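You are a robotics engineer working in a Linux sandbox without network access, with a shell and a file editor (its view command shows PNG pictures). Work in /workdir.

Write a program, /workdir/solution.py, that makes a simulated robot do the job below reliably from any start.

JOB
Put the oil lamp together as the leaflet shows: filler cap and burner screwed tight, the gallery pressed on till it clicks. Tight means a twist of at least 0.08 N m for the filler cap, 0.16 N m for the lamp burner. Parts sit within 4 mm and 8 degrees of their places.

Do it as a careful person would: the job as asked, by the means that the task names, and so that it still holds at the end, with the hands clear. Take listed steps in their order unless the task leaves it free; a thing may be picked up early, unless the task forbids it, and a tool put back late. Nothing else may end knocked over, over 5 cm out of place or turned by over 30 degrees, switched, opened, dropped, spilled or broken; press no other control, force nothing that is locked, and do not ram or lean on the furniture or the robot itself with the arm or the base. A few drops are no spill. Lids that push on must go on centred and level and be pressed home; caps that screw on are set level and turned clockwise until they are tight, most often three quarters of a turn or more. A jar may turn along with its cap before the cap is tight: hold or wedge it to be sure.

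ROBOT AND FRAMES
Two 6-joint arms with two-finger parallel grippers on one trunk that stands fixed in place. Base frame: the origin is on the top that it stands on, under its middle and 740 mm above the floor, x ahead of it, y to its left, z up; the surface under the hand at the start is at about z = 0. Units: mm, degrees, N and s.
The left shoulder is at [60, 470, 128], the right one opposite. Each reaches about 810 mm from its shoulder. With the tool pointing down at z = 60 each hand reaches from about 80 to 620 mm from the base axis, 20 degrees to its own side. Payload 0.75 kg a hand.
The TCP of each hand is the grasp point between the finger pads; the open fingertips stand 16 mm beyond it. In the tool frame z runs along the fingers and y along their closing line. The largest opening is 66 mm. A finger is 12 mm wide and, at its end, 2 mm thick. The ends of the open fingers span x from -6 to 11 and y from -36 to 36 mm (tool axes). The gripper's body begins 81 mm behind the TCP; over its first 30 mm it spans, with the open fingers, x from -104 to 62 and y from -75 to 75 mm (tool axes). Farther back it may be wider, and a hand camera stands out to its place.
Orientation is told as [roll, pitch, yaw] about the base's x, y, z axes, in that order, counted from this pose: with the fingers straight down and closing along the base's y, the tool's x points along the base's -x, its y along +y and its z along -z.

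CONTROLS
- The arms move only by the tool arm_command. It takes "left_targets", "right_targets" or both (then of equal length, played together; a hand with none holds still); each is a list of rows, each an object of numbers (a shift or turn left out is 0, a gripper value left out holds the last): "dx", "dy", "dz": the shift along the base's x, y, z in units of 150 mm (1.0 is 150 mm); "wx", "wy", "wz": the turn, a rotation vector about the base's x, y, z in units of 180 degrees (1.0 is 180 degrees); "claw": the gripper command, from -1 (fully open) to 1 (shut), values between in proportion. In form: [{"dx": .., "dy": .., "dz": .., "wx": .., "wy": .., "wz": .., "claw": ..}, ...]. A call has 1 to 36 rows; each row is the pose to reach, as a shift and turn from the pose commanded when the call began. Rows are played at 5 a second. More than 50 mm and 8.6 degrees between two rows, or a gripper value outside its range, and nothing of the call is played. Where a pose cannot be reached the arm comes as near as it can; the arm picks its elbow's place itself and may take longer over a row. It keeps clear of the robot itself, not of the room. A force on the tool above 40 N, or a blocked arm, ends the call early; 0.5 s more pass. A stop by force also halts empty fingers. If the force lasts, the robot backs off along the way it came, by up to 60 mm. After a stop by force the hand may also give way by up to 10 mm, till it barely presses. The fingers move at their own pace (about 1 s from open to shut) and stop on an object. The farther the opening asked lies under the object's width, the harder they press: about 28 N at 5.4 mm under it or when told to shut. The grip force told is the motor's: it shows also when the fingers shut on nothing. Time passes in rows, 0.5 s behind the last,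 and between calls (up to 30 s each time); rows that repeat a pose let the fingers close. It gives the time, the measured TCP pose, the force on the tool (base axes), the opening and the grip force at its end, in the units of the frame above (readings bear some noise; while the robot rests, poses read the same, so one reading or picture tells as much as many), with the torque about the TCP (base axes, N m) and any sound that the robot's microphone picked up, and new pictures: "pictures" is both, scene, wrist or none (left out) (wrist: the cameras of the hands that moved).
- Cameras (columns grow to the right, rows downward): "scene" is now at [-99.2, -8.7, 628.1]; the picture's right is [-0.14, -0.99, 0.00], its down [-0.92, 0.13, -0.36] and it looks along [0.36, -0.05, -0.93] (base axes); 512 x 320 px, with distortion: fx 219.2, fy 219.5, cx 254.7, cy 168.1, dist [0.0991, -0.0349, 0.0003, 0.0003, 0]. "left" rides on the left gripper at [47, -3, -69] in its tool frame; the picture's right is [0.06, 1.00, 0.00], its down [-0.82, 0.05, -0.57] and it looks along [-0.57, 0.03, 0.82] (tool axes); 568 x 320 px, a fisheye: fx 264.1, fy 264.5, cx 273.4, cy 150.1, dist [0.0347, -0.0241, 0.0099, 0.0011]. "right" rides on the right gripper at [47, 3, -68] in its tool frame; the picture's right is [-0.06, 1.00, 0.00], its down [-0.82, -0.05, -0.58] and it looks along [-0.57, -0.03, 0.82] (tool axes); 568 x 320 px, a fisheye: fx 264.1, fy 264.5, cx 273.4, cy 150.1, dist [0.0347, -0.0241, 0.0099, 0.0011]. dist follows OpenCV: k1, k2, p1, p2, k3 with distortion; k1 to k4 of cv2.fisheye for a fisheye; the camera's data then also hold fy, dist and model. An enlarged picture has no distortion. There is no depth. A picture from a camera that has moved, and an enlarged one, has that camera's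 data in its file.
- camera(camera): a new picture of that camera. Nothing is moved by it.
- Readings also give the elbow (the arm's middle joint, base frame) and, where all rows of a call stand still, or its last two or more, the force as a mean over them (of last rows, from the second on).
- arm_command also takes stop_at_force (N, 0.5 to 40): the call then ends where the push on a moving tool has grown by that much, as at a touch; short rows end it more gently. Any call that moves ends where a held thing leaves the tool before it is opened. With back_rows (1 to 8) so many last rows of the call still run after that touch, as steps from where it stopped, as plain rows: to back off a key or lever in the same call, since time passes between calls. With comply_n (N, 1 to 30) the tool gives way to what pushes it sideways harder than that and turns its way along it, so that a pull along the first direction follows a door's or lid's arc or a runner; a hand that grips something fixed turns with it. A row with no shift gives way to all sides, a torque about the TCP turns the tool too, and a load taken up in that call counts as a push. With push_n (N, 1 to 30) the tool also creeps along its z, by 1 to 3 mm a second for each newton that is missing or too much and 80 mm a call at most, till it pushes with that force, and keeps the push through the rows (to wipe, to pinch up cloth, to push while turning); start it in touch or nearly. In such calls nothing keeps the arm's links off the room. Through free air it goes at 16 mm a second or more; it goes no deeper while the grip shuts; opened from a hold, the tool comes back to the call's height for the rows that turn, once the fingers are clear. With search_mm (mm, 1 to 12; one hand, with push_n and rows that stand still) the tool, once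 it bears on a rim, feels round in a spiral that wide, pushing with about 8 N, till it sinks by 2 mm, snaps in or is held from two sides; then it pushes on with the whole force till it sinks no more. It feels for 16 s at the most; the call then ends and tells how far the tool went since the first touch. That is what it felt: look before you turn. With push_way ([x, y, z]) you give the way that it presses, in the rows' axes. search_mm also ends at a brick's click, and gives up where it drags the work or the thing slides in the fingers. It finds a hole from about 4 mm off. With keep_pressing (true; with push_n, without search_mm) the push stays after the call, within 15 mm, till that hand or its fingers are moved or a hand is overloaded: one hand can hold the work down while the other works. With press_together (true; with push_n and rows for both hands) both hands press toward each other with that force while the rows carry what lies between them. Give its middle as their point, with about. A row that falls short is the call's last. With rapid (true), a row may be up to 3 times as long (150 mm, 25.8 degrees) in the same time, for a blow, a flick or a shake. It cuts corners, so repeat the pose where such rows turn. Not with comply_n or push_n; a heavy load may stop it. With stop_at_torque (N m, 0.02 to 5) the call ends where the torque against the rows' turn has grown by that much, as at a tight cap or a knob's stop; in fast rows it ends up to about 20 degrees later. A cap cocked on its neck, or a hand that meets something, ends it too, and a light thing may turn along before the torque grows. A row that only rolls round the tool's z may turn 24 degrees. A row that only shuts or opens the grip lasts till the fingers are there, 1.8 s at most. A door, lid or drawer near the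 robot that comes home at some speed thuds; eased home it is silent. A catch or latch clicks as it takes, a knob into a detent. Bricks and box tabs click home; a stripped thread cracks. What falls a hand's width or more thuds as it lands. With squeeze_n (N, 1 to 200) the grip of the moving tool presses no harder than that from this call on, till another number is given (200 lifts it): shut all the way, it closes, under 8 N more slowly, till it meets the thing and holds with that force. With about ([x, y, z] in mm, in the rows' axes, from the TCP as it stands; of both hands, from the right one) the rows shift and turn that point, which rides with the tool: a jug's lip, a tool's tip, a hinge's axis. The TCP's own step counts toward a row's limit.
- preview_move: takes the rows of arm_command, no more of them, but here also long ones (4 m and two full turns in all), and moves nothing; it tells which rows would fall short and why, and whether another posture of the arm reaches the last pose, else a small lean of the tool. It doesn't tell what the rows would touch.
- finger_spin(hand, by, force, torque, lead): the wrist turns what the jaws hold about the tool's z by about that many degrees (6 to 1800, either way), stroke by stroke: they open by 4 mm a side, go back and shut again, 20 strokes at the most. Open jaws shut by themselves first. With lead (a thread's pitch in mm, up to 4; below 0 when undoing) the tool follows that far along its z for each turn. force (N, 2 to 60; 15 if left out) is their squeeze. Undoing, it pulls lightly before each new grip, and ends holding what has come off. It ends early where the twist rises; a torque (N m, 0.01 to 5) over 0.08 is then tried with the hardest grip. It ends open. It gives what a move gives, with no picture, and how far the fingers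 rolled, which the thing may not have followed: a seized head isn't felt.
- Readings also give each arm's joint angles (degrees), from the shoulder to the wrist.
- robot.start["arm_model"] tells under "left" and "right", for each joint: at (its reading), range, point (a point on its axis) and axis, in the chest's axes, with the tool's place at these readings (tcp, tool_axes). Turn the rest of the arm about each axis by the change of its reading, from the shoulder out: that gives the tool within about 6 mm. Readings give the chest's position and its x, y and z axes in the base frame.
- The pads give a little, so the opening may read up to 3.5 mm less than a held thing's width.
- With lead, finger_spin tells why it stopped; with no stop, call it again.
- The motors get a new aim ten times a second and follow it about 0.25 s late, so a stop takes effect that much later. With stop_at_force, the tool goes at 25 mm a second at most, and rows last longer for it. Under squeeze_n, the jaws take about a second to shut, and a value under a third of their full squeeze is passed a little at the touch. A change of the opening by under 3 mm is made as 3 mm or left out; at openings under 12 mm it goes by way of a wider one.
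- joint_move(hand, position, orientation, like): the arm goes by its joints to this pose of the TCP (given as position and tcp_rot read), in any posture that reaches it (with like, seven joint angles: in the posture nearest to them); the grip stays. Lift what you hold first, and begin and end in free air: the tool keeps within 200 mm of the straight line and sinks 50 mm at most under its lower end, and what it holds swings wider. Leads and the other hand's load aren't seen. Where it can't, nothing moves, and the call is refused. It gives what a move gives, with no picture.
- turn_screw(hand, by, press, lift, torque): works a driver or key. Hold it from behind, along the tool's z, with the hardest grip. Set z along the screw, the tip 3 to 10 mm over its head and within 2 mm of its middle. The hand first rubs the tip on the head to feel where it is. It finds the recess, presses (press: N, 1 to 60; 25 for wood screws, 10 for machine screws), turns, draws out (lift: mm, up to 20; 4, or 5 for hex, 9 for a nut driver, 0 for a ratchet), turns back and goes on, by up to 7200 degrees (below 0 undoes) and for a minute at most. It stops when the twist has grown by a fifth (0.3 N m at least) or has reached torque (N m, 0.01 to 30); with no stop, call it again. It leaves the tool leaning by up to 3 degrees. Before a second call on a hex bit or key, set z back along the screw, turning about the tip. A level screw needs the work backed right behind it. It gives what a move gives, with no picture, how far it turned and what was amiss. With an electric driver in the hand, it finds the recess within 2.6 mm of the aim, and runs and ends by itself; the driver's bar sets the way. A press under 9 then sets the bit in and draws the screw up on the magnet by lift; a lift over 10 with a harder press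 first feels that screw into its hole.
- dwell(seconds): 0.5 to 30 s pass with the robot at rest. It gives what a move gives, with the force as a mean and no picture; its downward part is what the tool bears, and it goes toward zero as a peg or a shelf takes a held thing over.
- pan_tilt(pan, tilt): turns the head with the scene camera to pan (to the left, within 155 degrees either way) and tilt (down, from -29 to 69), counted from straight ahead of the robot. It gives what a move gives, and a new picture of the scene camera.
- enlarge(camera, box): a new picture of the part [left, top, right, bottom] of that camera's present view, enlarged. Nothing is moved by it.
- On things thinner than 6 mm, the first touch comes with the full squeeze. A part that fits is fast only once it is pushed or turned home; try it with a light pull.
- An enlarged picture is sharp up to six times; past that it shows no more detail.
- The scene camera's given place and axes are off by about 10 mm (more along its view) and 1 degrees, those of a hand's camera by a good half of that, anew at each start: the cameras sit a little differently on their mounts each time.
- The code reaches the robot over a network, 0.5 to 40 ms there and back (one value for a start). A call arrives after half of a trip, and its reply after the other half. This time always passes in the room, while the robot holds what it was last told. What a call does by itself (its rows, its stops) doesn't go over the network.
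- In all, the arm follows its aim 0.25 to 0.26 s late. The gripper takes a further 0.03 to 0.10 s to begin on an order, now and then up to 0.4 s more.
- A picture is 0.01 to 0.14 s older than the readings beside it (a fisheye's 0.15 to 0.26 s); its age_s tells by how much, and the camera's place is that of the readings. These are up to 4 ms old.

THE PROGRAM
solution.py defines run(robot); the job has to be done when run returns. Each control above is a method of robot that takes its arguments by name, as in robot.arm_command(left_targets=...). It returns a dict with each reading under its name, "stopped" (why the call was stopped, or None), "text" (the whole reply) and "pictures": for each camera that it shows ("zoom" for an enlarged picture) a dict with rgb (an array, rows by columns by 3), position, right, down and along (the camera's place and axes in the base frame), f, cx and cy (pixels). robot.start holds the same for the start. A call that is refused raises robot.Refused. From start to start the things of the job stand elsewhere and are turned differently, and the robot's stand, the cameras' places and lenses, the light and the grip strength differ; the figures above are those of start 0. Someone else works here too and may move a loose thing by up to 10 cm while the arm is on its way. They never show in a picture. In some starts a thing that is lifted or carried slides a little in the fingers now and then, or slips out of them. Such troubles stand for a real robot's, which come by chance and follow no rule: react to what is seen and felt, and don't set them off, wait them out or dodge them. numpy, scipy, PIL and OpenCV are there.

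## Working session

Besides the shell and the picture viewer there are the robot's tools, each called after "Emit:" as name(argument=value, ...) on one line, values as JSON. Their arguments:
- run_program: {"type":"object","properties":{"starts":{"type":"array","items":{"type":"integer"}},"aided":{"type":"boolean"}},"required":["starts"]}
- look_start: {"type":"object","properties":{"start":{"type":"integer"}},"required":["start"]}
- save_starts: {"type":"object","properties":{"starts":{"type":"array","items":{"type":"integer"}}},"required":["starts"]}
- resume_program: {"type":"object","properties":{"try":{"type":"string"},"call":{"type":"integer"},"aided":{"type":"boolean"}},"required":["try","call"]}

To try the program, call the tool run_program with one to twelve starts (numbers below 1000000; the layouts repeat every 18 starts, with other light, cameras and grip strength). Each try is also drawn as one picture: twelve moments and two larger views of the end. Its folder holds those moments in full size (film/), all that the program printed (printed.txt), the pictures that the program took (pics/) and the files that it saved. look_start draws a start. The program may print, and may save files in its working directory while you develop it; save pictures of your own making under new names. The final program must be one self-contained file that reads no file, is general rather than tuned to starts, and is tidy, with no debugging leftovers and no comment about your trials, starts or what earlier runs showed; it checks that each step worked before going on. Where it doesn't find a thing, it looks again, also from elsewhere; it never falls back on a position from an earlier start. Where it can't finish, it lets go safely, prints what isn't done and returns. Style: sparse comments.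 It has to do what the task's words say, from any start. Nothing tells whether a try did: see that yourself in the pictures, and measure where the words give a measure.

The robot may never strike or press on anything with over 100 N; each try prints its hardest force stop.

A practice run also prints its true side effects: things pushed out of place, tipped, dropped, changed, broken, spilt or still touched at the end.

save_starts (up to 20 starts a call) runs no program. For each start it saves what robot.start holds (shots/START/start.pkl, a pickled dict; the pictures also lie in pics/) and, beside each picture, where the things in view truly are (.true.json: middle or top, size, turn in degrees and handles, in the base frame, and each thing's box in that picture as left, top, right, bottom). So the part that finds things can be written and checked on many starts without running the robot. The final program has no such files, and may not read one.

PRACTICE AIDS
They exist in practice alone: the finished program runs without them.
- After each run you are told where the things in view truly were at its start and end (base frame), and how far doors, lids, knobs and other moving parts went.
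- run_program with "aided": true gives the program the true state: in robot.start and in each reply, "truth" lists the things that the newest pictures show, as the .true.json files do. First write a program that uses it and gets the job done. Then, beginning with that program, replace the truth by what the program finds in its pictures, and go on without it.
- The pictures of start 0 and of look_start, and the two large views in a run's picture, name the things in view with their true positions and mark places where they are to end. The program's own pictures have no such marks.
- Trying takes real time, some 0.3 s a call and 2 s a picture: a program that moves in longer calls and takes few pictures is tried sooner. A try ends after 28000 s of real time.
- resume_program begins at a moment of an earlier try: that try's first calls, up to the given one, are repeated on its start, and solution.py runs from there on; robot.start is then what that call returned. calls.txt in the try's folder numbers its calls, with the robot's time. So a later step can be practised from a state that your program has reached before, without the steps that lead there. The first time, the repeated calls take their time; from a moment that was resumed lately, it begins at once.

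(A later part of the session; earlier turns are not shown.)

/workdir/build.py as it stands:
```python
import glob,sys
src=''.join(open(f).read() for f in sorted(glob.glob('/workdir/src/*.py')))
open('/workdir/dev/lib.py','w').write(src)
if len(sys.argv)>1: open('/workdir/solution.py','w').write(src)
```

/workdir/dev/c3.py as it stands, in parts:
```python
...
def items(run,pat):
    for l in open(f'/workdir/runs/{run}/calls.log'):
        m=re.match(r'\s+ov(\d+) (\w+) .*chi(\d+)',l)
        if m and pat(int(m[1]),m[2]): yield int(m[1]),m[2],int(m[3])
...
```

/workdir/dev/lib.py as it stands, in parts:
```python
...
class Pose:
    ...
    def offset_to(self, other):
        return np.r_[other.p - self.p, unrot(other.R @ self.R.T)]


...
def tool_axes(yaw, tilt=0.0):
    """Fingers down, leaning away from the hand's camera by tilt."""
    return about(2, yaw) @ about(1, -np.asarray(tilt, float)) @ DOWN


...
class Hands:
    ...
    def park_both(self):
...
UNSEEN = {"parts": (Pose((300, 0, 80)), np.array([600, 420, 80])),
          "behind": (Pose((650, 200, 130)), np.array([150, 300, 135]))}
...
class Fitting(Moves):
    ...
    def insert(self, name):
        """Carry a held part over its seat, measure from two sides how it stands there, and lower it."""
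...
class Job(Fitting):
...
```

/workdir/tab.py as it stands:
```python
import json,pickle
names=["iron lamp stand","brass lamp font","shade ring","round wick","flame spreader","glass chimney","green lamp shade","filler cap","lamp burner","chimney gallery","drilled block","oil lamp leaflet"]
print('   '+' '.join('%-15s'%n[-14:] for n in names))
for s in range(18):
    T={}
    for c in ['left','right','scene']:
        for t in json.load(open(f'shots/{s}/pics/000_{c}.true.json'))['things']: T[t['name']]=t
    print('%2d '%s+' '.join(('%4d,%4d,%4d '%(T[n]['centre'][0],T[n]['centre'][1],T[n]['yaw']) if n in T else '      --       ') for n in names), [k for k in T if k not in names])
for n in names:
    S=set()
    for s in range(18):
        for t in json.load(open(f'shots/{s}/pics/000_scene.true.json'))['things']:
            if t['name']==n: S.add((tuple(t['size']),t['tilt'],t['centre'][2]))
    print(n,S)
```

```bash
cd /workdir && cat src/65_find.py src/40_belief.py
```

```text
# ---------------------------------------------------------------- knowing the table

UNSEEN = {"parts": (Pose((300, 0, 80)), np.array([600, 420, 80])),
          "behind": (Pose((650, 200, 130)), np.array([150, 300, 135]))}
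MAST_FOOT = Pose((0, 0, 20)), np.array([40, 40, 25])
LEAFLET_LEAN, LEAFLET_HEIGHT, WALL_BEHIND = 27.0, 297.0, 198.0

# Where a hand goes to search: first behind the mast and under the arms, where the head cannot see.
LOOKOUTS = [np.array([x, side * y, 0.0]) for x, y in ((-100, 110), (280, 420), (150, 170), (400, 170))
            for side in (1, -1)]


class Finding(Hands):
    def __init__(self, robot):
        super().__init__(robot)
        self.landmarks = {}
        self.sheer = {name: 0.6 if STUFF[name] == "pale" else 0.25 for name in SHAPES}

    @property
    def missing(self):
        return [name for name in SHAPES if name not in self.belief.value]

    def span(self, hand, point):
        return norm((point - self.belief.value[hand + " base"].p)[:2])

    def landmark(self, name, height):
        given, rays = self.landmarks[name]
        return on_level(self.belief.eye("scene", given), rays, height)

    def furnish(self):
        """Place block, leaflet and wall from where the head saw them."""
        furniture = self.room.furniture = {}
        if "block" in self.landmarks:
            furniture["block"] = Pose(self.landmark("block", 10)), np.array([24, 24, 11])
        if "leaflet" in self.landmarks:
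            foot = self.landmark("leaflet", 0)
            slope, x = np.polyfit(foot[:, 1], foot[:, 0], 1)
            left, right = foot[:, 1].max(), foot[:, 1].min()
            frame = Pose((x + slope * (left + right) / 2, (left + right) / 2, 0), about(2, -np.degrees(slope)))
            half = np.array([60, (left - right) / 2 + 8, LEAFLET_HEIGHT / 2 + 10])
            furniture["leaflet"] = frame @ Pose(R=about(1, LEAFLET_LEAN)) @ Pose(half * [1, 0, 1] - [3, 0, 15]), half
            furniture["wall"] = Pose(frame.p + X * (WALL_BEHIND + 500)), np.array([500, 2000, 2000])

    def overview(self, pan):
        self.turn_head(pan, 69)
        view = stitch([self.picture("scene", (u, v), 0.39) for u in (-0.37, 0.37) for v in (-0.5, -0.05, 0.4)])
        if pan:
            self.turn_head(0, 69)
        return view

    def scan(self, view):
        """A picture's maps, with the leaflet, the wall and the known parts taken out."""
        B = self.belief
        self.pose("left")
        scan = Scan(view, B.eye(view.camera, view.given))
        if view.camera == "scene":
            foot = scan.leaflet()
            if foot is not None:
                self.landmarks.setdefault("leaflet", (view.given, view.rays(foot)))
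        self.furnish()
        ground = scan.ground(np.dstack(np.meshgrid(*(np.arange(4, n, 8) for n in view.size))))
        sight = ground + (scan.eye.p - ground) * np.linspace(0.005, 1, 30)[:, None, None, None] ** 1.5
        for box in [MAST_FOOT] + [box for name, box in self.room.furniture.items() if name != "block"]:
            blocked = (box_distance(box, sight) < 0).any(0)
            scan.blank(cv2.resize(blocked.astype(np.uint8), tuple(view.size)) > 0)
        for name in B.parts:
            if (scan.eye.inv @ B.pose(name).p)[2] > HEIGHT[name]:
                scan.explain(name, B.pose(name))
        return scan

    def identify(self, view, tipped):
        """Find the missing parts in a picture; the large ones first, as they set the camera right."""
        B, scan = self.belief, self.scan(view)
        large = [name for name in self.missing if name in ("stand", "shade")]
        for names in (large, [name for name in self.missing if name not in large] + ["block"]):
            found = scan.find(names, tipped)
            block = found.pop("block", None)
            if block and block.score > 1.3 and view.camera == "scene":
                self.landmarks.setdefault("block", (view.given, view.rays(scan.pixels(block.pose @ (Z * 10)))))
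            for name, find in found.items():
                B.spot(view, name, find.pose)
            shares = self.observe(view) if found else {}
            for name in found:
                if shares.get(name, 0) < (0.48 if name == "chimney" else 0.6):
                    B.forget(name)
            scan.eye = B.eye(view.camera, view.given)
        self.furnish()

    def hand_views(self, points, distance):
        """Pictures from above these points, each by the nearer hand if it can; glass shows best at a slant."""
        def steepness(sight):
            liked = 0.75 if "chimney" in self.missing else 1
            return np.where(sight[:, 2] < -0.65, -3 * np.abs(sight[:, 2] + liked), -99)

        for point in points:
            for hand in sorted(SIDES, key=lambda hand: self.span(hand, point)):
                self.park(OTHER[hand])
                if self.viewpoint(hand, point, distance, steepness):
                    yield self.picture_of(hand, [point], 0.6 * distance)
                    break

    def look_round(self, near):
        """Pictures to search, from ever farther afield."""
        for point in near:
            yield self.picture_of("scene", [point + Z * 30], 150)
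        self.park_both()
        if near:
            yield self.overview(0)
        yield from self.hand_views(near + LOOKOUTS, 340)
        self.park_both()
        yield from map(self.overview, (0, 60, -60))
        glimpsed = [self.belief.last_seen[name] for name in self.missing if name in self.belief.last_seen]
        yield from self.hand_views([point + 70 * heading(a) for point in glimpsed for a in (0, 120, 240)], 340)

    def locate(self, near=(), fallen=False):
        """Find the missing parts. One that may have fallen is looked at again from close by, to tell how it lies."""
        B, names = self.belief, self.missing
        for view in self.look_round(list(near)) if names else ():
            self.identify(view, names if fallen else ["burner"])
            if not self.missing:
                break
        if self.missing:
            raise Trouble(f"cannot find the {' or the '.join(self.missing)}")
        for name in names if fallen else ():
            pose = self.pose(name)
            for view in self.hand_views([pose @ (Z * HEIGHT[name] / 2)], 180 + HEIGHT[name]):
                B.forget(name)
                self.identify(view, [name])
                if self.missing:
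                    B.put(name, pose, [8, 8, 0.5, 1, 1, 5])

    def follow_lamp(self):
        """Find the half-built lamp again after it has been moved."""
        B = self.belief
        B.doubt("stand", [45, 45, 0, 0, 0, 0])
        view = self.picture_of("scene", [self.pose("stand").p], 190)
        if max(self.observe(view, [name for name in B.parts if B.on_lamp(name)]).values(), default=0) < 0.5:
            raise Trouble("cannot see the lamp")

    def refresh(self):
        """Check from the head that the loose things are still in place, and find those that are not."""
        B = self.belief
        poses = {name: self.pose(name) for name in B.parts if B.parent[name] is None}
        view = self.picture_of("scene", [pose @ (Z * z) for pose in poses.values() for z in (0, 60)], 90)
        scan = Scan(view, self.eye("scene"))
        bare = {name: scan.bare_share(name, pose) for name, pose in poses.items()}
        moved = [name for name in poses if bare[name] > self.sheer[name]
                 and (name != "chimney" or self.look("scene", name).get(name, 1) < 0.5)]
        for name in moved:
            if name == "stand" and B.on_lamp("font"):
                self.follow_lamp()
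            else:
                B.forget(name)
                self.locate([poses[name].p])
            if norm(self.pose(name).p - poses[name].p) < 8:
                self.sheer[name] = bare[name] + 0.15
        if "block" in self.landmarks and scan.bare_share("block", Pose(self.landmark("block", 10) - 10 * Z)) > 0.5:
            del self.landmarks["block"]
            self.identify(self.overview(0), ())
        return bool(moved)

    def mark(self, name):
        """Learn how the font's filler or the ring's spokes are turned."""
        B = self.belief
        for camera in ("scene", *SIDES):
            if name in B.marked:
                return
            if camera in SIDES:
                self.park(OTHER[camera])
                if not self.viewpoint(camera, self.pose(name) @ (Z * HEIGHT[name]), 220, lambda s: -s[:, 2]):
                    continue
            view = self.picture_of(camera, self.pose(name) @ part_balls(name)[:, :3], 20)
            if self.observe(view).get(name, 0) > 0.5:
                B.find_mark(view, name)
        if name not in B.marked:
            raise Trouble(f"cannot see how the {name} is turned")


# ---------------------------------------------------------------- what is where

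PLAY = np.array([0.04, 0.06, 0.06, 0.12, 0.12, 0.15])


def twist_columns(points, axes):
    return np.c_[np.cross(points, axes), axes].T * np.pi / 180


def spread(pose, pivot, shifts, turns):
    """Covariance of a pose that may shift, and turn about a pivot, by these deviations."""
    G = np.eye(6)
    G[:3, 3:] = np.radians(np.cross(np.eye(3), pose.p - pivot).T)
    return G @ np.diag(np.square(np.r_[shifts, turns])) @ G.T


class Belief:
    """A Kalman filter over the errors of arms and cameras and the poses of the parts, fed by picture edges."""

    def __init__(self, link, arms):
        self.arms = arms
        self.value, self.parent, self.slot = {}, {}, {}
        self.P = np.zeros((0, 0))
        self.mount, self.posture, self.last_seen = {}, {}, {}
        self.marked, self.ignored = set(), set()
        self.put("head", Pose(), [10, 10, 20, 1.2, 1.2, 1.2])
        for name, arm in arms.items():
            self.mount[name] = arm.pose.inv @ camera_pose(link.robot.start["pictures"][name])
            self.posture[name] = arm.q
            self.put(name + " base", Pose(arm.shoulder), [10, 5, 3, 0.3, 0.3, 0.1])
            self.put(name + " joints", np.zeros(6), [0.5, 0.6, 0.6, 2, 2.5, 3])
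            self.put(name + " play", np.zeros(6), PLAY)
            self.put(name + " eye", self.mount[name], [5, 5, 10, 0.6, 0.6, 0.6])
        self.rng = np.random.default_rng(0)

    def put(self, name, value, sigma, parent=None):
        """Start an estimate afresh; sigma is six deviations or a covariance."""
        if name not in self.slot:
            self.slot[name] = slice(len(self.P), len(self.P) + 6)
            self.P = np.pad(self.P, (0, 6))
        s = self.slot[name]
        self.P[s, :] = self.P[:, s] = 0
        self.P[s, s] = np.diag(np.square(sigma)) if np.ndim(sigma) == 1 else sigma
        self.value[name], self.parent[name] = value, parent

    def doubt(self, name, sigma):
        s = self.slot[name]
        self.P[s, s] += np.diag(np.square(sigma)) if np.ndim(sigma) == 1 else sigma

    def forget(self, name):
        self.last_seen[name] = self.pose(name).p * [1, 1, 0]
        del self.value[name]

    @property
    def parts(self):
        return [name for name in SHAPES if name in self.value]

    def holder(self, name):
        while name is not None and name not in self.arms:
            name = self.parent[name]
        return name

    def on_lamp(self, name):
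        return name == "stand" or (self.parent.get(name) in SHAPES and self.on_lamp(self.parent[name]))

    def error(self, hand):
        return self.value[hand + " joints"] + self.value[hand + " play"]

    def pose(self, name):
        """Pose of a part or of a hand's tool in the base frame."""
        if name in self.arms:
            return self.value[name + " base"] @ forward(SIDES[name], self.posture[name] + self.error(name))
        parent = self.parent[name]
        return self.value[name] if parent is None else self.pose(parent) @ self.value[name]

    def joints(self, hand, p, R):
        """The readings at which a tool truly has these poses."""
        base = self.value[hand + " base"].inv
        return inverse(SIDES[hand], base @ p, base.R @ R) - self.error(hand)

    def follow(self, hand, q):
        """Take new joint readings; the play in the joints changes as they turn."""
        kept = np.exp(-np.abs(q - self.posture[hand]).max() / 25)
        s = self.slot[hand + " play"]
        self.value[hand + " play"] = self.value[hand + " play"] * kept
        self.P[s, :] *= kept
        self.P[:, s] *= kept
        self.doubt(hand + " play", PLAY * np.sqrt(1 - kept ** 2))
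        self.posture[hand] = q

    def eye(self, camera, given=None):
        return given @ self.value["head"] if camera == "scene" else self.pose(camera) @ self.value[camera + " eye"]

    def block_twists(self, name, frame):
        G = np.zeros((6, len(self.P)))
        origin = frame @ self.value[name].p
        G[:, self.slot[name]] = np.c_[np.r_[frame.R, np.zeros((3, 3))], twist_columns(origin, frame.R.T)]
        return G

    def twists(self, name):
        """How a part or tool moves in the base frame with each number of the state."""
        if name in self.arms:
            base = self.value[name + " base"]
            _, _, points, axes = links(SIDES[name], self.posture[name] + self.error(name))
            G = self.block_twists(name + " base", Pose())
            for block in (" joints", " play"):
                G[:, self.slot[name + block]] = twist_columns(base @ points, axes @ base.R.T)
            return G
        parent = self.parent[name]
        if parent is None:
            return self.block_twists(name, Pose())
        return self.twists(parent) + self.block_twists(name, self.pose(parent))

    def eye_twists(self, view):
        if view.camera == "scene":
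            return self.block_twists("head", view.given)
        return self.twists(view.camera) + self.block_twists(view.camera + " eye", self.pose(view.camera))

    def apply(self, values, step):
        self.value = {name: v.nudged(step[self.slot[name]]) if isinstance(v, Pose) else v + step[self.slot[name]]
                      for name, v in values.items()}

    def hidden(self, points, eye, own):
        hidden = np.zeros(len(points), bool)
        for name in self.parts:
            pose = self.pose(name)
            middle = pose @ (Z * HEIGHT[name] / 2)
            near = (np.linalg.norm(np.cross(unit(eye - points), middle - points), axis=1)
                    < np.hypot(RADIUS[name], HEIGHT[name] / 2) + 2) & ~hidden
            if near.any() and (name == own or own not in self.arms):
                local = pose.inv
                for shape in SHAPES[name]:
                    hidden[near] |= shape.hides(local @ points[near], local @ eye)
        for hand, arm in self.arms.items():
            if own != hand:
                local = self.pose(hand).inv
                hidden |= behind_fingers(local @ points, local @ eye, arm.opening)
        return hidden

    def outline(self, view, name, spacing=5.0):
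        """Visible edge points and tangents of a part, or of a hand's fingers, in its own frame."""
        eye, pose = self.eye(view.camera, view.given), self.pose(name)
        middle = eye.inv @ (pose @ (Z * HEIGHT.get(name, 0) / 2))
        reach = np.hypot(RADIUS.get(name, 50), HEIGHT.get(name, 50) / 2)
        if middle[2] < 25 or not view.inside(view.pixels(middle), -1.5 * reach * view.f / middle[2]):
            return np.zeros((0, 3)), np.zeros((0, 3))
        shapes = [finger_edges(self.arms[name].opening)] if name in self.arms else SHAPES[name]
        shapes = shapes + [MARKS[name]] if name in self.marked else shapes
        step = max(spacing * middle[2] / view.f, reach / 25)
        P, T, out, _ = (np.concatenate(x) for x in zip(*[s.edges(pose.inv @ eye.p, step) for s in shapes]))
        seen = (eye.inv @ pose) @ P
        keep = (seen[:, 2] > 20) & view.inside(view.pixels(seen))
        keep[keep] = ~self.hidden(pose @ (P + 0.2 * out)[keep], eye.p, name)
        return P[keep], T[keep]

    def project(self, view, name, P, T):
        """Pixels, edge normals, scale, and how the pixels move with a twist of the part."""
        eye, pose = self.eye(view.camera, view.given), self.pose(name)
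        world = pose @ P
        Q = eye.inv @ world
        pixels, scale = view.pixels(Q), view.f / Q[:, 2]
        D = (np.eye(3)[:2] - (Q[:, :2] / Q[:, 2:])[:, :, None] * Z) * scale[:, None, None] @ eye.R.T
        along = unit(np.einsum("nij,nj->ni", D, T @ pose.R.T))
        return pixels, np.c_[along[:, 1], -along[:, 0]], scale, np.concatenate([D, np.cross(world[:, None], D)], 2)

    def spot(self, view, name, pose):
        """Start a part's estimate where a picture shows it, tied to the errors of that camera."""
        middle, lying = Z * HEIGHT[name] / 2, abs(pose.axis[2]) < 0.99
        slant = 1 if name == "burner" else 6
        self.put(name, pose, spread(pose, pose @ middle, [60, 60, 0.01 + lying], 0.01 + lying * np.array([slant, slant, 6])))
        _, _, (scale,), (D,) = self.project(view, name, middle[None], X[None])
        J, pixels = D @ (self.twists(name) - self.eye_twists(view)), max(2, scale * (6 if name == "chimney" else 1))
        self.P -= self.P @ J.T @ np.linalg.solve(J @ self.P @ J.T + pixels ** 2 * np.eye(2), J @ self.P)
        self.marked.discard(name)

    def search(self, view, names):
        """Move the estimates, within their doubt, to where the outlines best follow the picture's edges."""
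        pixels, normals, moves, weights = [], [], [], []
        for name in names:
            P, T = self.outline(view, name)
            if len(P) >= 8:
                pick = np.linspace(0, len(P) - 1, min(len(P), max(50, 260 // len(names)))).astype(int)
                u, n, _, D = self.project(view, name, P[pick], T[pick])
                pixels.append(u)
                normals.append(n)
                moves.append(D @ (self.twists(name) - self.eye_twists(view)))
                weights.append(np.full(len(u), min(len(P), 150) ** 0.5 / len(u)))
        if not pixels:
            return np.zeros(len(self.P))
        pixels, normals, moves, weights = map(np.concatenate, (pixels, normals, moves, weights))
        spread, basis = np.linalg.eigh(self.P)
        root = basis * np.sqrt(np.maximum(spread, 0))
        U, size, V = np.linalg.svd(moves.reshape(-1, len(self.P)) @ root, full_matrices=False)
        shift = size / np.sqrt(len(pixels))
        k = int((shift > 0.7).sum())
        if k == 0:
            return np.zeros(len(self.P))
        modes, shift = U[:, :k] * size[:k], shift[:k]
        crowd = self.rng.normal(size=(int(np.clip(40 * shift[0], 150, 1500)), k)) * 1.3
        crowd[0] = 0
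        for blur in np.geomspace(np.clip(shift[0] / 4, 1.5, 4), 1.2, 7):
            at = pixels + (crowd @ modes.T).reshape(len(crowd), -1, 2)
            fit = view.alignment(at, normals, blur) @ weights
            best = crowd[np.argsort(0.025 * (crowd ** 2).sum(1) - fit * np.sqrt(blur))[:20]]
            jitter = self.rng.normal(size=(300, k)) * np.minimum(1.2 * blur / shift, 0.6)
            crowd = np.vstack([best, np.repeat(best, 15, 0) + jitter * self.rng.uniform(0.3, 1.5, (300, 1))])
        return root @ V[:k].T @ best[0]

    def fit(self, view, names, prior, step):
        """Refine a step from the prior. Returns it, the information gained and each part's share of found edges."""
        info, support = np.zeros_like(self.P), {}
        for reach, sigmas in ((7, (3, 2, 1.4)), (4, (1.2, 0.8, 0.7))):
            self.apply(prior, step)
            found = {}
            for name in names:
                P, T = self.outline(view, name)
                if len(P) >= 8:
                    u, n, scale, _ = self.project(view, name, P, T)
                    loose = np.maximum(1, scale / 4)
                    found[name] = (P, T, u, n, loose, *view.edges_across(u, n, int(reach * loose.mean())))
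            for sigma in sigmas:
                info, pull, support = np.zeros_like(self.P), np.zeros(len(self.P)), {}
                for name, (P, T, u0, n, loose, offsets, strengths) in found.items():
                    u, _, scale, D = self.project(view, name, P, T)
                    gaps = offsets - ((u - u0) * n).sum(1)[:, None]
                    odds = strengths * np.exp(-0.5 * (gaps / (sigma * loose)[:, None]) ** 2)
                    gap, odds = gaps[np.arange(len(P)), odds.argmax(1)], odds.max(1)
                    w = odds / (odds + 0.15) / (0.4 ** 2 + (0.15 * scale) ** 2) * min(1, 30 / len(P))
                    J = np.einsum("ni,nij->nj", n, D) @ (self.twists(name) - self.eye_twists(view))
                    info += J.T @ (J * w[:, None])
                    pull += J.T @ (w * (gap + J @ step))
                    support[name] = (float(np.minimum(1, 2 * odds).mean()), len(P))
                step = self.P @ np.linalg.solve(np.eye(len(self.P)) + info @ self.P, pull)
                self.apply(prior, step)
        return step, info, support

    def find_mark(self, view, name):
        """Turn a part's estimate about its axis till its filler neck or its spokes fit the picture."""
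        eye, pose, scores = self.eye(view.camera, view.given), self.pose(name), []
        turns = np.arange(0, 360 if name == "font" else 120, 1.5)
        for turn in turns:
            spun = about(2, turn)
            P, T, _, _ = MARKS[name].edges((pose.inv @ eye.p) @ spun, 2.0)
            u, n, _, _ = self.project(view, name, P @ spun.T, T @ spun.T)
            scores.append(view.alignment(u[None], n, 1.5).mean())
        scores = np.array(scores)
        best = turns[scores.argmax()]
        rival = scores[np.abs(wrap((turns - best) * 240 / len(turns))) > 25].max()
        if scores.max() > max(0.15, 1.5 * rival):
            self.value[name] = self.value[name] @ Pose(R=about(2, best))
            self.doubt(name, np.r_[0, 0, 0, 1.5 * np.abs(self.value[name].axis)])
            self.marked.add(name)
        return scores.max(), rival

    def observe(self, view, names, least=0.4):
        """Update from a picture. Returns the share of edges found for each part that was in view."""
        for hand, arm in self.arms.items():
            self.follow(hand, arm.joints_at(view.given @ self.mount[hand].inv) if hand == view.camera else arm.q)
        prior, names = dict(self.value), [name for name in names if name not in self.ignored]
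        step, info, support = self.fit(view, names, prior, self.search(view, names))
        shares = {name: share for name, (share, _) in support.items()}
        good = [name for name in support if shares[name] >= least]
        if good and len(good) < len(support):
            step, info, support = self.fit(view, good, prior, step)
            shares.update({name: share for name, (share, _) in support.items()})
        if good:
            self.P = np.linalg.solve(np.eye(len(self.P)) + self.P @ info, self.P)
            self.P = (self.P + self.P.T) / 2
        else:
            self.value = prior
        return shares
```

```bash
cd /workdir && cat dev/go.py dev/log.py dev/sub.py dev/fakeall.sh; cat src/10_geom.py; ls runs | tail -20; python3 tab.py | head -60
```

```text
from harness import *
import traceback
class Go(make(Job)):
    def note(s,*a): print('#',*a,file=s.link.robot.f,flush=True)
    def cmp(s,n):
        t=s.link.robot.truth.get(n)
        if not t or n not in s.belief.value or not s.aided: return ''
        return f"truth {t['centre']} t{t['tilt']} {t['foot_top_z']} est {s.pose(n)@(Z*HEIGHT[n]/2)}"
    def mount(s,n):
        s.quiet_ck(n); t=time.time(); s.note('mount',n)
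        super().mount(n); s.note('mounted',n,s.cmp(n))
    def quiet_ck(s,name):
        spy=s.link.robot; s.link.robot=None
        pickle.dump((s.__dict__,spy.n,spy.truth),open(f'ck_{name}.pkl','wb')); s.link.robot=spy
    def grasp(s,n,plan):
        s.note('grasp',n,plan.hand,round(angle(plan.grip.axis,-Z))); super().grasp(n,plan)
    def recover(s):
        s.note('recover',s.nov,traceback.format_exc()[-900:].replace('\n',' | ')); print(f'   [{s.link.robot.n}] ov{s.nov}'); super().recover()
    def get_bearings(s):
        t=time.time(); super().get_bearings(); s.note('bearings')
        if s.aided: s.note('errs',{n[:3]:np.round((s.pose(n)@(Z*HEIGHT[n]/2)-s.link.robot.truth[n]['centre'])[:2]).tolist() for n in SHAPES})
    def look_at_joint(s,c,n):
        r=super().look_at_joint(c,n); s.note('joint',n,c,np.array(s.gap(n,s.seat(n))),s.cmp(n)); return r
import builtins
def qprint(*a,**k):
    t=' '.join(map(str,a))
    if t.endswith('is on.'): return
    if 'bore a twist' in t: return builtins.print(t.split()[1][0]+t.split()[-3],end=' ')
    builtins.print(*a,**k)
lib.print=qprint
def go(robot):
    J=Go(Spy(robot)); J.aided=bool(robot.start.get('truth')); t=time.time(); J.assemble(); print(f'total {time.time()-t:.0f}s, robot {J.link.state["time"]}, calls {J.link.robot.n}')
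def again(robot,path,names):
    J=Go.resume(robot,path); J.aided=bool(robot.start.get('truth'))
    try:
        for n in names: J.mount(n)
    finally: J.leave()
import sys,re,numpy as np
from scipy.spatial.transform import Rotation
run,lo,hi=sys.argv[1],int(sys.argv[2]),int(sys.argv[3]); n=0; flt=sys.argv[4] if len(sys.argv)>4 else ''
for l in open(f'/workdir/runs/{run}/calls.log'):
    m=re.match(r'(\d+) ',l)
    if m: n=int(m[1])
    if lo<=n<=hi:
        l=l.rstrip().replace("arm_command {'left_targets': ",'L').replace("arm_command {'right_targets': ",'R').replace(', ',',').replace('[]','').replace("'",'').replace('; the commanded pose is now the measured one','')
        if 'enlarge' in l: continue
        if re.search(flt,l): print(l[:230])
def sub(f,a,b,n=1):
    f='/workdir/src/'+f; s=open(f).read(); assert s.count(a)>=1,(f,a); open(f,'w').write(s.replace(a,b) if n==0 else s.replace(a,b,n))
export OMP_NUM_THREADS=1 OPENBLAS_NUM_THREADS=1; cd /workdir
(timeout 280 python3 dev/fake.py $1 0 1 2 3 4 5 6 7 8 > /tmp/f1 2>&1 & timeout 280 python3 dev/fake.py $1 9 10 11 12 13 14 15 16 17 > /tmp/f2 2>&1; wait); cat /tmp/f1 /tmp/f2 | cut -c1-260
from collections import namedtuple
from itertools import islice, product

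import cv2
import numpy as np
from scipy.spatial.transform import Rotation

X, Y, Z = np.eye(3)
DOWN = np.diag([-1.0, 1.0, -1.0])


def norm(v):
    return float(np.linalg.norm(v))


def unit(v):
    v = np.asarray(v, float)
    return v / np.maximum(np.linalg.norm(v, axis=-1, keepdims=True), 1e-9)


def wrap(a):
    return (np.asarray(a) + 180.0) % 360.0 - 180.0


def rot(v):
    """Matrix of a rotation vector given in degrees."""
    return cv2.Rodrigues(np.radians(np.asarray(v, float)))[0]


def unrot(R):
    return np.degrees(Rotation.from_matrix(R).as_rotvec())


def angle(a, b):
    return float(np.degrees(np.arctan2(norm(np.cross(a, b)), np.dot(a, b))))


def bearing(v):
    return float(np.degrees(np.arctan2(v[1], v[0])))


def heading(a):
    return np.array([np.cos(np.radians(a)), np.sin(np.radians(a)), 0.0])


def swing(a, b):
    """The shortest rotation that takes direction a to direction b."""
    axis = np.cross(a, b)
    if norm(axis) < 1e-9:
        axis = np.cross(a, X if abs(unit(a)[0]) < 0.9 else Y)
    return rot(unit(axis) * angle(a, b))


class Pose:
    def __init__(self, p=(0, 0, 0), R=None):
        self.p = np.array(p, float)
        self.R = np.eye(3) if R is None else np.array(R, float)

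    def __matmul__(self, other):
        if isinstance(other, Pose):
            return Pose(self.p + self.R @ other.p, self.R @ other.R)
        return np.asarray(other, float) @ self.R.T + self.p

    @property
    def inv(self):
        return Pose(-self.R.T @ self.p, self.R.T)

    @property
    def axis(self):
        return self.R[:, 2]

    def shifted(self, d):
        return Pose(self.p + d, self.R)

    def turned(self, R, about):
        return Pose(about + R @ (self.p - about), R @ self.R)

    def nudged(self, d):
        """Shift by d[:3] and turn by d[3:], both in the parent's axes."""
        return Pose(self.p + d[:3], rot(d[3:]) @ self.R)

    def offset_to(self, other):
        return np.r_[other.p - self.p, unrot(other.R @ self.R.T)]
040_start0
040_start3
040_start37
040_start8
042_start36
042_start39
042_start40
042_start41
042_start42
042_start43
042_start44
042_start55
043_start46
043_start48
043_start50
043_start51
043_start52
043_start53
043_start63
043_start73
   ron lamp stand  rass lamp font  shade ring      round wick      flame spreader  glass chimney   een lamp shade  filler cap      lamp burner     himney gallery  drilled block   l lamp leaflet 
 0  244,  -6, -98   114, 200, -25   308, 244,-100    99,-141, -26   379,-199, 174    92,-231, -21   352,-330, 121   367, -88,  21   235,-176, 160   212,-393, -97   383,  80, -90   554, 183, -94  []
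 1  175,  60, -88   -26, 303,  95   196, 338, -83   354, -52, -55   202, -69,  84  -159, -80,  72   227,-208,  96    49,  68,-126    22,-105,-152    30,-291,-161   283, 180, -90   456, 340, -92  []
 2  166,  43, -88    68, 289,  86   238, 289, -92  -133,  53, -58    25, 124, -21   328,  20,-177   275,-266, 145   150, -97,  52   323, -67, 148    38,-137,-170   283, 180, -90   460, 273, -90  []
 3  234,  68, -10   185, 272, 152   384, 269, -98   462, -13, 112   380, 152,-176   531, -45,-143   485,-220, 176   279, -64, 146   296,-360, -66   350,-182,  56   433, 130, -90   593, 242, -90  []
 4  315,  -9,  -2   190, 286, -93   390, 345,-162   518, -97,-116   437,  70,  85   185, -99,   0   445,-316, 104   464, -74,  97   292,-366, -66    62,-187, 177   433, 130, -90   611, 270, -90  []
 5  316, -46, -89   209, 153, -19   406, 272, -10   441, -75, -97   421, 104,  43   218,-294,  44   490,-294,  20   463,  26,  37   140,-124, -91   566,-143,-123   483,  80, -90   641, 299, -89  []
 6  363,  50, -90   140, 133,-160   466, 326,-101   490,  31, 174   568,  39,  11   268,-129,-107   482,-237,-154   404, -92,  34   206, -40,  17   315,-284, 172   483, 180, -90   652, 328, -90  []
 7  368,  53, -91   156, 111,  78   394, 367, 173   251,-141,  10   308, 174, -96   486, -80,  97   412,-274, -15   316, -79,  13   176,-105, -83   528,  22,  38   483, 180, -90   662, 320, -90  []
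 8  282,  84,-104   229, 334, -58   413, 348, -94   274,-322,-137   300,-112, -65   422, -28,  95   514,-144,  80   446,  33,-125   392,-114,  56   169,-150, -39   433, 180, -90   599, 248, -89  []
 9  456,  51, -98   299, 259, -83   466, 321, -11   225,-222,-151   312, 113, 122   422,-143,   9   452,-273, 106   215,  70, 150   338, -82,  50   290,  10, 142   483, 180, -90   662, 320, -90  []
10  313,   0, -90   102, 207, 179   270, 253,  12   172,  66,  39   430, -63, 136   512, -79, 130   358,-221,  89   188,  -2,  23   131,-242,-101   139, -81,  13   433, 130, -90   583, 286, -88  []
11  374, -63, -89   301, 133, -86   460, 227, -81   462,-214,  17   188, -85,-172   579, -85,   8   402,-330,  62   233,  22,-135    73,-149, -72   233,-227, 165   483,  80, -90   656, 194, -93  []
12  339, -66, -87   252, 219,  79   428, 209, -83   170,-211,-173   127,   2, -82   388,-389, -26   603,-218, 160   349,-281,-102   508, -53,  73   211,-295, 140   483,  80, -90   659, 172, -91  []
13  363,  50, -90   150, 267,-130   365, 310,-102   261, -88, -75   496,  84,-161   433, -99, -22   190,-243, 121   328, 201,  93   582, -30,  38   406,-260, -47   483, 180, -90   662, 320, -90  []
14  326,   1, -87   206, 294,-104   409, 306, -95   221,-114,  26   589, -72,  17   476, -33,-139   375,-239, -44   164,  66, 124   123,-142, -73   103,-238, 153   433, 130, -90   610, 263, -88  []
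15  175,   4, -79   145, 247, -91   308, 262, -91   342,  54, 119   245,-170, -65   453,  28, -69   344,-288,  65   -22, -92,  74   143,-246,-142   409,-106, 102   333, 130, -90   501, 321, -91  []
16  176, -17,-167    55, 244, -60   246, 265,-103   302, -65, -76   368,-153,-103   450, -96, -28   261,-297, -54   -80,-142, -90    20,-118,-120   110,-273,  79   333,  80, -90   485, 253, -90  []
17  259, 116, -93   186, 299, 107   364, 352, -91    65, 143, 134   524,  71,-133   419, 109, -30   403,-163,  -1   142,-140,-166   230, -59,  65   181,-224,  50   383, 230, -90   545, 374, -89  []
iron lamp stand {((160.0, 160.0, 26.0), 0, 13.0)}
brass lamp font {((132.0, 132.0, 60.0), 0, 30.0)}
shade ring {((126.0, 126.0, 12.0), 0, 6.0)}
round wick {((22.0, 21.0, 26.0), 0, 13.0)}
flame spreader {((19.0, 19.0, 32.0), 0, 16.0)}
glass chimney {((50.0, 48.0, 150.0), 0, 75.0)}
green lamp shade {((117.0, 117.0, 88.0), 0, 44.0)}
filler cap {((25.0, 25.0, 15.0), 0, 8.0)}
lamp burner {((44.0, 58.0, 68.0), 0, 34.0), ((44.0, 58.0, 68.0), 109, 14.0)}
chimney gallery {((52.0, 52.0, 28.0), 0, 14.0)}
drilled block {((40.0, 40.0, 20.0), 0, 10.0)}
oil lamp leaflet {((420.0, 193.0, 265.0), 0, 133.0)}
```

```bash
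cd /workdir && grep -h -o "out of reach.*" runs/04[23]_start*/calls.log | cut -c1-260 | sort | uniq -c | sort -rn | head -40; grep -l preview runs/*/calls.log | head; cat dev/harness.py
```

```text
      2 out of reach, approached as far as the arm can: row 1 (row 1: the arm would meet the other arm; short by 6.0 mm and 1.0 degrees)']
      2 out of reach, approached as far as the arm can: row 1 (row 1: the arm would meet the other arm; short by 3.0 mm and 0.0 degrees)']
      2 out of reach, approached as far as the arm can: row 1 (row 1: the arm would meet the other arm; short by 13.0 mm and 0.0 degrees)']
      2 out of reach, approached as far as the arm can: row 1 (row 1: the arm would meet the other arm; short by 12.0 mm and 1.0 degrees)']
      2 out of reach, approached as far as the arm can: row 1 (row 1: the arm would meet the other arm; short by 10.0 mm and 1.0 degrees)']
      1 out of reach, approached as far as the arm can: row 9 (row 9: the arm would meet the robot's body; short by 5.0 mm and 0.0 degrees)"]
      1 out of reach, approached as far as the arm can: row 9 (row 9: the arm would meet the robot's body; short by 4.0 mm and 0.0 degrees)"]
      1 out of reach, approached as far as the arm can: row 8 (row 8: the arm would meet the robot's body; short by 6.0 mm and 0.0 degrees)"]
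      1 out of reach, approached as far as the arm can: row 8 (row 8: the arm would meet the robot's body; short by 5.0 mm and 0.0 degrees)"]
      1 out of reach, approached as far as the arm can: row 8 (row 8: the arm would meet the robot's body; short by 4.0 mm and 0.0 degrees)"]
      1 out of reach, approached as far as the arm can: row 7 (row 7: the arm would meet the other arm; short by 8.0 mm and 0.0 degrees)']
      1 out of reach, approached as far as the arm can: row 7 (row 7: the arm would meet the other arm; short by 12.0 mm and 1.0 degrees)']
      1 out of reach, approached as far as the arm can: row 6 (row 6: the arm would meet the other arm; short by 9.0 mm and 0.0 degrees)']
      1 out of reach, approached as far as the arm can: row 5 (row 5: the arm would meet the robot's body; short by 6.0 mm and 0.0 degrees)"]
      1 out of reach, approached as far as the arm can: row 3 (row 3: the arm would meet the robot's body; short by 8.0 mm and 0.0 degrees)"]
      1 out of reach, approached as far as the arm can: row 2 (row 2: the arm would meet the other arm; short by 8.0 mm and 0.0 degrees)']
      1 out of reach, approached as far as the arm can: row 2 (row 2: the arm would meet the other arm; short by 5.0 mm and 0.0 degrees)']
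      1 out of reach, approached as far as the arm can: row 1 (row 1: the arm would meet the other arm; short by 8.0 mm and 1.0 degrees)']
      1 out of reach, approached as far as the arm can: row 1 (row 1: the arm would meet the other arm; short by 8.0 mm and 0.0 degrees)']
      1 out of reach, approached as far as the arm can: row 1 (row 1: the arm would meet the other arm; short by 7.0 mm and 1.0 degrees)']
      1 out of reach, approached as far as the arm can: row 1 (row 1: the arm would meet the other arm; short by 6.0 mm and 0.0 degrees)']
      1 out of reach, approached as far as the arm can: row 1 (row 1: the arm would meet the other arm; short by 5.0 mm and 1.0 degrees)']
      1 out of reach, approached as far as the arm can: row 1 (row 1: the arm would meet the other arm; short by 29.0 mm and 3.0 degrees)']
      1 out of reach, approached as far as the arm can: row 1 (row 1: the arm would meet the other arm; short by 22.0 mm and 2.0 degrees)']
      1 out of reach, approached as far as the arm can: row 1 (row 1: the arm would meet the other arm; short by 15.0 mm and 3.0 degrees)']
      1 out of reach, approached as far as the arm can: row 1 (row 1: the arm would meet the other arm; short by 14.0 mm and 0.0 degrees)']
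      1 out of reach, approached as far as the arm can: row 1 (row 1: the arm would meet the other arm; short by 12.0 mm and 0.0 degrees)']
import sys,os,pickle,time,copy
import lib
from lib import *
np.set_printoptions(precision=1,suppress=True,linewidth=200)
class Spy:
    def __init__(s,robot,n=0):
        s.r=robot; s.start=robot.start; s.Refused=robot.Refused; s.n=n; s.truth={}; s.note(robot.start); s.f=open('calls.log','w'); s.last=robot.start
    def note(s,r):
        for t in r.get('truth') or []: s.truth[t['name'].split()[-1]]=t
    def __getattr__(s,name):
        def call(**k):
            r=getattr(s.r,name)(**k); s.note(r)
            s.n+=1
            h=k.get('hand') or ('left' if 'left_targets' in k else 'right' if 'right_targets' in k else None)
            o={a:(len(b) if 'targets' in a else b) for a,b in k.items() if a!='box'}
            extra=[l for l in r['text'].split('\n') if not l.startswith(('left_','right_','left joints','right joints','chest','head pan','time:','pictures','truth')) and l.strip()] if 'time' in r else ''
            if name=='dwell': extra=[f'{a[0]} F{r[a+"_wrist_force"][2]} T{r[a+"_torque"][2]}' for a in ('left','right')]
            print(s.n,name,o,*([r['time'],r[h+'_position'],r[h+'_tcp_rot'],'F',r[h+'_wrist_force'],'T',r[h+'_torque'],'o',r[h+'_opening'],r[h+'_finger_force']] if h else []),extra,file=s.f,flush=True)
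            s.extra=extra
            if extra and name!='dwell' and 'torque grew' not in extra[0] and 'left the tool' not in extra[0] and extra!=['heard: snap']: print('   >>',s.n,name,' | '.join(extra)[:400])
            return r
        return call
_play=Arm.play
def play(s,path,*a,**k):
    b,l=s.q,s.lead.copy(); r=_play(s,path,*a,**k)
    if not r and not k.get('touching'): pickle.dump((s.name,b,l,np.array(path),s.q,s.lead.copy(),s.load),open('moves.pkl','ab'))
    return r
Arm.play=play
def overlay(B,v,names,shares):
    im=v.rgb.copy(); eye=B.eye(v.camera,v.given)
    for n in names:
        P,T=B.outline(v,n,7)
        for p in v.pixels((eye.inv@B.pose(n))@P): cv2.circle(im,tuple(np.round(p*8).astype(int)),7,(255,0,255) if shares.get(n,0)>=.4 else (255,0,0),-1,cv2.LINE_AA,3)
    cv2.putText(im,' '.join(f'{a[:3]}{b*100:.0f}' for a,b in shares.items()),(2,14),0,.45,(255,255,0))
    return im
def make(Base):
  class Dev(Base):
    nov=0; keep=True
    def observe(s,v,names=None,**k):
        B=s.belief; os.makedirs('ov',exist_ok=True); s.nov+=1
        if s.keep:
            o=copy.copy(v); del o.layers,o.tint; o._grain=None; o._blurred={}
            pickle.dump((o,names,dict(B.value),dict(B.parent),dict(B.slot),B.P.copy(),dict(B.posture),(B.mount,set(B.marked),set(B.ignored)),{a:b for a,b in s.link.state.items() if a!='pictures'}),open(f'ov/{s.nov:03d}.pkl','wb'))
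        sh=super().observe(v,names,**k)
        cv2.imwrite(f'ov/{s.nov:03d}.jpg',overlay(B,v,B.parts if names is None else names,sh)[...,::-1])
        print(f'   ov{s.nov} {v.camera} f{v.f:.0f}',' '.join(f'{a[:3]}{b*100:.0f}' for a,b in sh.items()),file=s.link.robot.f,flush=True)
        return sh
    def from_truth(s,head=102):
        T=s.link.robot.truth
        for n in SHAPES:
            if n in T and n!='burner': s.belief.put(n,Pose(np.r_[T[n]['centre'][:2],0]),[1,1,.01,.01,.01,.01])
        t=T['block']; s.room.furniture.append((Pose(t['centre'],about(2,t['yaw'])),np.array(t['size'])/2))
        t=T['leaflet']; s.room.furniture.append((Pose(t['centre'],about(2,t['yaw'])),np.array(t['size'])/2))
        t=T['burner']; R=about(2,head)@about(1,t['tilt']); s.belief.put('burner',Pose(np.array(t['centre'])-34*R[:,2],R),[3,3,1,1,1,5])
    def say(s,h,tag=''):
        a=s.arms[h]; p=s.pose(h); print(f'[{s.link.robot.n}] {tag}',p.p,'tilt %.1f'%angle(p.axis,-Z),'F',a.reading('wrist_force'),'T',a.reading('torque').round(2).tolist(),'o',a.opening,a.reading('finger_force'))
    def true(s,*names):
        r=s.link.call('camera',camera='scene'); T=s.link.robot.truth
        for n in names:
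            t=T[n]; est=''
            if n in s.belief.value: p=s.pose(n); est=f"est {p@(Z*HEIGHT[n]/2)} tilt {angle(p.axis,Z):.1f}"
            print('   truth',n,t['centre'],'yaw',t['yaw'],'tilt',t['tilt'],t['foot_top_z'],est)
    def checkpoint(s,name):
        spy=s.link.robot; s.link.robot=None
        pickle.dump((s.__dict__,spy.n,spy.truth),open(f'ck_{name}.pkl','wb')); s.link.robot=spy; print('CHECKPOINT',name,'call',spy.n,'time',s.link.state['time'])
    @classmethod
    def resume(c,robot,path):
        s=c.__new__(c); d,n,T=pickle.load(open('/workdir/runs/'+path,'rb')); s.__dict__.update(d); s.link.robot=Spy(robot,n); s.link.robot.truth={**T,**s.link.robot.truth}
        s.link.state.update({k:v for k,v in robot.start.items() if k!='pictures'})
        for a in s.arms.values():
            if 'aim' not in a.__dict__: a.aim=forward(a.side,a.q+a.give(a.q)[0]+a.__dict__.pop('lead'))
        return s
  return Dev
```

```bash
cd /workdir && cat dev/fake.py; ls runs/043_start73 runs/043_start46 runs/043_start53
```

```text
"""Kinematic stand-in: checks planning on the layouts, no pictures."""
import sys,json,glob; sys.path.insert(0,'/workdir/dev')
from harness import *
import lib
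class Robot:
    class Refused(Exception): pass
    def __init__(s,i): s.start=pickle.load(open(f'/workdir/shots/{i}/start.pkl','rb'))
def setq(a,q):
    p=forward(a.side,q); S=a.link.state
    S[a.name+'_position']=p.p+a.shoulder; S[a.name+'_tcp_rot']=Rotation.from_matrix(p.R@DOWN).as_euler('xyz',degrees=True)
    S[a.name+'_joint angles']=np.insert(q,2,0); a.aim=p
def fplay(a,path,hold=2,opening=None,**k):
    setq(a,path[-1]); a.link.rows+=len(path)
    if opening is not None: a.link.state[a.name+'_opening']=opening
def fsettle(a,opening=None,**k):
    if opening is not None: a.link.state[a.name+'_opening']=opening
def froll(a,deg,step,**k):
    q=a.q; q[5]-=a.side*deg; setq(a,q)
Arm.play=fplay; Arm.settle=fsettle; Arm.roll=froll; Arm.send=lambda *a,**k:None
class Fake(Job):
    def __init__(s,i,rng=None,wild=False):
        super().__init__(Robot(i)); s.wild=wild; s.link.rows=0; s.log=[]; s.rng=rng
        T={}
        for f in glob.glob(f'/workdir/runs/03[67]_start{i+18}/tiles.pkl'): T=pickle.load(open(f,'rb'))[1]
        s.T=T
        if rng:
            for h in SIDES:
                s.belief.value[h+' joints']=rng.normal(size=6)*[.3,.4,.4,1.5,2,2]
                s.belief.value[h+' base']=s.belief.value[h+' base'].shifted(rng.normal(size=3)*[6,3,2])
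    def overview(s,pan): return None
    def identify(s,view,tipped):
        T=s.T
        for n in SHAPES:
            t=T[n]
            if t['tilt']<30: s.belief.put(n,Pose(np.r_[t['centre'][:2],0],about(2,t['yaw'])),[1]*6)
            else:
                r=rests(n)[1]; hd=s.rng.uniform(0,360) if s.wild else t['yaw']-57; R=about(2,hd); p=Pose(R=R)@r; m=p@(Z*34); s.belief.put(n,p.shifted((np.array(t['centre'])-m)*[1,1,0]),[1]*6)
        s.landmarks={'leaflet':0,'block':0}; s.furnish()
    def landmark(s,n,h):
        c=np.array(s.T[n]['centre'],float)
        return c if n=='block' else np.array([[c[0]-93,c[1]+y,0] for y in (-210,0,220)])
    def picture(s,*a): return None
    def observe(s,v,names=None): return {n:1 for n in s.belief.parts}
    def refresh(s): return False
    def find_fingers(s,h): return 1
    def mark(s,n): s.belief.marked.add(n)
    def creep(s,hand,goal,line,point=(0,0,0),push=5):
        s.glide(hand,goal); return 0
    def close_on(s,hand,n):
        s.arms[hand].settle=lambda *a,**k:None; s.link.state[hand+'_opening']=hold(n,angle((s.pose(hand).inv@s.pose(n)).axis,-Z)).width-1.5
        super().close_on(hand,n); del s.arms[hand].settle
    def take(s,n,plan):
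        s.log.append(f'{n[:3]}:{plan.hand[0].upper()}{angle(plan.grip.axis,-Z):.0f}'); super().take(n,plan)
    def watch(s,h,n):
        r=super().watch(h,n); s.log[-1]+='' if r else '(blind)'; return r
    def press(s,*a): pass
    def stroke(s,hand,n):
        sp=s.roll_room(hand,n)[0]-25; s.arms[hand].roll(max(sp,0),8); s.turned=getattr(s,'turned',0)+max(sp,0); s.k=getattr(s,'k',0)+1
        if s.turned>1080: s.log[-1]+=f'x{s.k}e{s.arms[hand].q[2]:.0f}'; s.turned=s.k=0; return True
        return False
    def tighten(s,*a): return 1
    def snap(s,n):
        h=super().snap(n); s.link.heard='snap'; s.log[-1]+=f'+{h[0]}{angle(s.pose(h).axis,-Z):.0f}'; return h
    def check_seat(s,h,n): s.belief.put(n,Pose(SEATS[n].at,s.belief.value[n].R),[.3]*6,SEATS[n].on)
HEAD={}
if __name__=='__main__':
    import io,contextlib
    seed=int(sys.argv[1])
    for i in map(int,sys.argv[2:]):
        t=time.time(); J=Fake(i,np.random.default_rng(seed*100+i),seed>=10); o=io.StringIO()
        with contextlib.redirect_stdout(o): J.assemble()
        print(i,f'{time.time()-t:.0f}s',J.link.rows,' '.join(J.log),*[l for l in o.getvalue().split('\n') if l and 'is on' not in l and 'put together' not in l][:4],flush=True)
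runs/043_start46:
calls.log
calls.txt
ck_burner.pkl
ck_cap.pkl
ck_font.pkl
ck_ring.pkl
ck_wick.pkl
film
film.png
moves.pkl
ov
pics
printed.txt
solution.py

runs/043_start53:
calls.log
calls.txt
ck_burner.pkl
ck_cap.pkl
ck_font.pkl
ck_gallery.pkl
ck_ring.pkl
ck_spreader.pkl
ck_wick.pkl
film
film.png
moves.pkl
ov
pics
printed.txt
solution.py

runs/043_start73:
calls.log
calls.txt
ck_cap.pkl
ck_font.pkl
film
film.png
moves.pkl
ov
pics
printed.txt
solution.py
```

```bash
cd /workdir && cat > dev/pv.py <<'EOF'
from harness import *
def rows(a,poses):
    out=[]
    for p in poses:
        d=a.aim.offset_to(Pose(p.p-a.shoulder,p.R))
        out.append(dict(zip(("dx", "dy", "dz", "wx", "wy", "wz"), map(float, np.r_[d[:3] / 150, d[3:] / 180]))))
    return out
def go(robot):
    J=Job(robot); J.room.furniture=UNSEEN; J.park_both()
    a=J.arms['left']
    for yaw in (12,-60,90):
        R=tool_axes(yaw)
        t=time.time()
        r=robot.preview_move(left_targets=rows(a,[Pose((150,250,150),R),Pose((49,68,80),R),Pose((49,68,60),R),Pose((49,68,40),R),Pose((49,68,20),R),Pose((49,68,10),R)]))
        print(time.time()-t,{k:v for k,v in r.items() if k!='text'}); print(r['text'])
EOF
cat > solution.py <<'EOF'
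import sys; sys.path.insert(0,'/workdir/dev')
from pv import *
def run(robot): go(robot)
EOF
python3 build.py
```

```text
(no output)
```

Emit:
run_program(starts=[73])

```text
start 73: the program ran to its end; ended at 5 s after 5 calls; force stops 0; side effects: none; picture: runs/044_start73/film.png
truly, at the start (base frame, mm): iron lamp stand middle [175.0, 60.0, 13.0], turned -88.0 degrees; brass lamp font middle [-26.0, 303.0, 30.0], turned 95.0 degrees; shade ring middle [196.0, 338.0, 6.0], turned -83.0 degrees; round wick middle [354.0, -52.0, 13.0], turned -55.0 degrees; flame spreader middle [202.0, -69.0, 16.0], turned 84.0 degrees; glass chimney middle [-159.0, -80.0, 75.0], turned 72.0 degrees; green lamp shade middle [227.0, -208.0, 44.0], turned 96.0 degrees; filler cap middle [49.0, 68.0, 8.0], turned -126.0 degrees; lamp burner middle [22.0, -105.0, 14.0], turned -152.0 degrees; chimney gallery middle [30.0, -291.0, 14.0], turned -161.0 degrees; oil lamp leaflet middle [456.0, 340.0, 133.0], turned -92.0 degrees; drilled block middle [283.0, 180.0, 10.0], turned -90.0 degrees
truly, at the end (base frame, mm): iron lamp stand middle [175.0, 60.0, 13.0], turned -88.0 degrees; brass lamp font middle [-26.0, 303.0, 30.0], turned 95.0 degrees; shade ring middle [196.0, 338.0, 6.0], turned -83.0 degrees; round wick middle [354.0, -52.0, 13.0], turned -55.0 degrees; flame spreader middle [202.0, -69.0, 16.0], turned 84.0 degrees; glass chimney middle [-159.0, -80.0, 75.0], turned 72.0 degrees; green lamp shade middle [227.0, -208.0, 44.0], turned 96.0 degrees; filler cap middle [49.0, 68.0, 8.0], turned -126.0 degrees; lamp burner middle [22.0, -105.0, 14.0], turned -152.0 degrees; chimney gallery middle [30.0, -291.0, 14.0], turned -161.0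 degrees; oil lamp leaflet middle [456.0, 340.0, 133.0], turned -92.0 degrees; drilled block middle [283.0, 180.0, 10.0], turned -90.0 degrees
0.36138367652893066 {'stopped': None, 'left hand would fall short': "row 4, 5, 6 (row 4: the arm would meet the robot's body; short by 15.0 mm and 0.0 degrees; no clear posture reaches the last pose from here; it does with the tool turned by [-25.0, 16.0, 0.0] degrees about the base axes)", 'pictures': {}}
left hand would fall short: row 4, 5, 6 (row 4: the arm would meet the robot's body; short by 15.0 mm and 0.0 degrees; no clear posture reaches the last pose from here; it does with the tool turned by [-25.0, 16.0, 0.0] degrees about the base axes)
0.17407870292663574 {'stopped': None, 'left hand would fall short': "row 3, 4, 5, 6 (row 3: the arm would meet the robot's body; short by 17.0 mm and 0.0 degrees; no clear posture reaches the last pose from here)", 'pictures': {}}
left hand would fall short: row 3, 4, 5, 6 (row 3: the arm would meet the robot's body; short by 17.0 mm and 0.0 degrees; no clear posture reaches the last pose from here)
0.1188497543334961 {'stopped': None, 'left hand would fall short': 'row 2, 3, 4, 5, 6 (row 2: joint 6 at its end (1 is at the shoulder); short by 66.0 mm and 1.0 degrees; no clear posture reaches the last pose from here; it does with the tool turned by [-11.0, 11.0, 0.0] degrees about the base axes)', 'pictures': {}}
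left hand would fall short: row 2, 3, 4, 5, 6 (row 2: joint 6 at its end (1 is at the shoulder); short by 66.0 mm and 1.0 degrees; no clear posture reaches the last pose from here; it does with the tool turned by [-11.0, 11.0, 0.0] degrees about the base axes)
```

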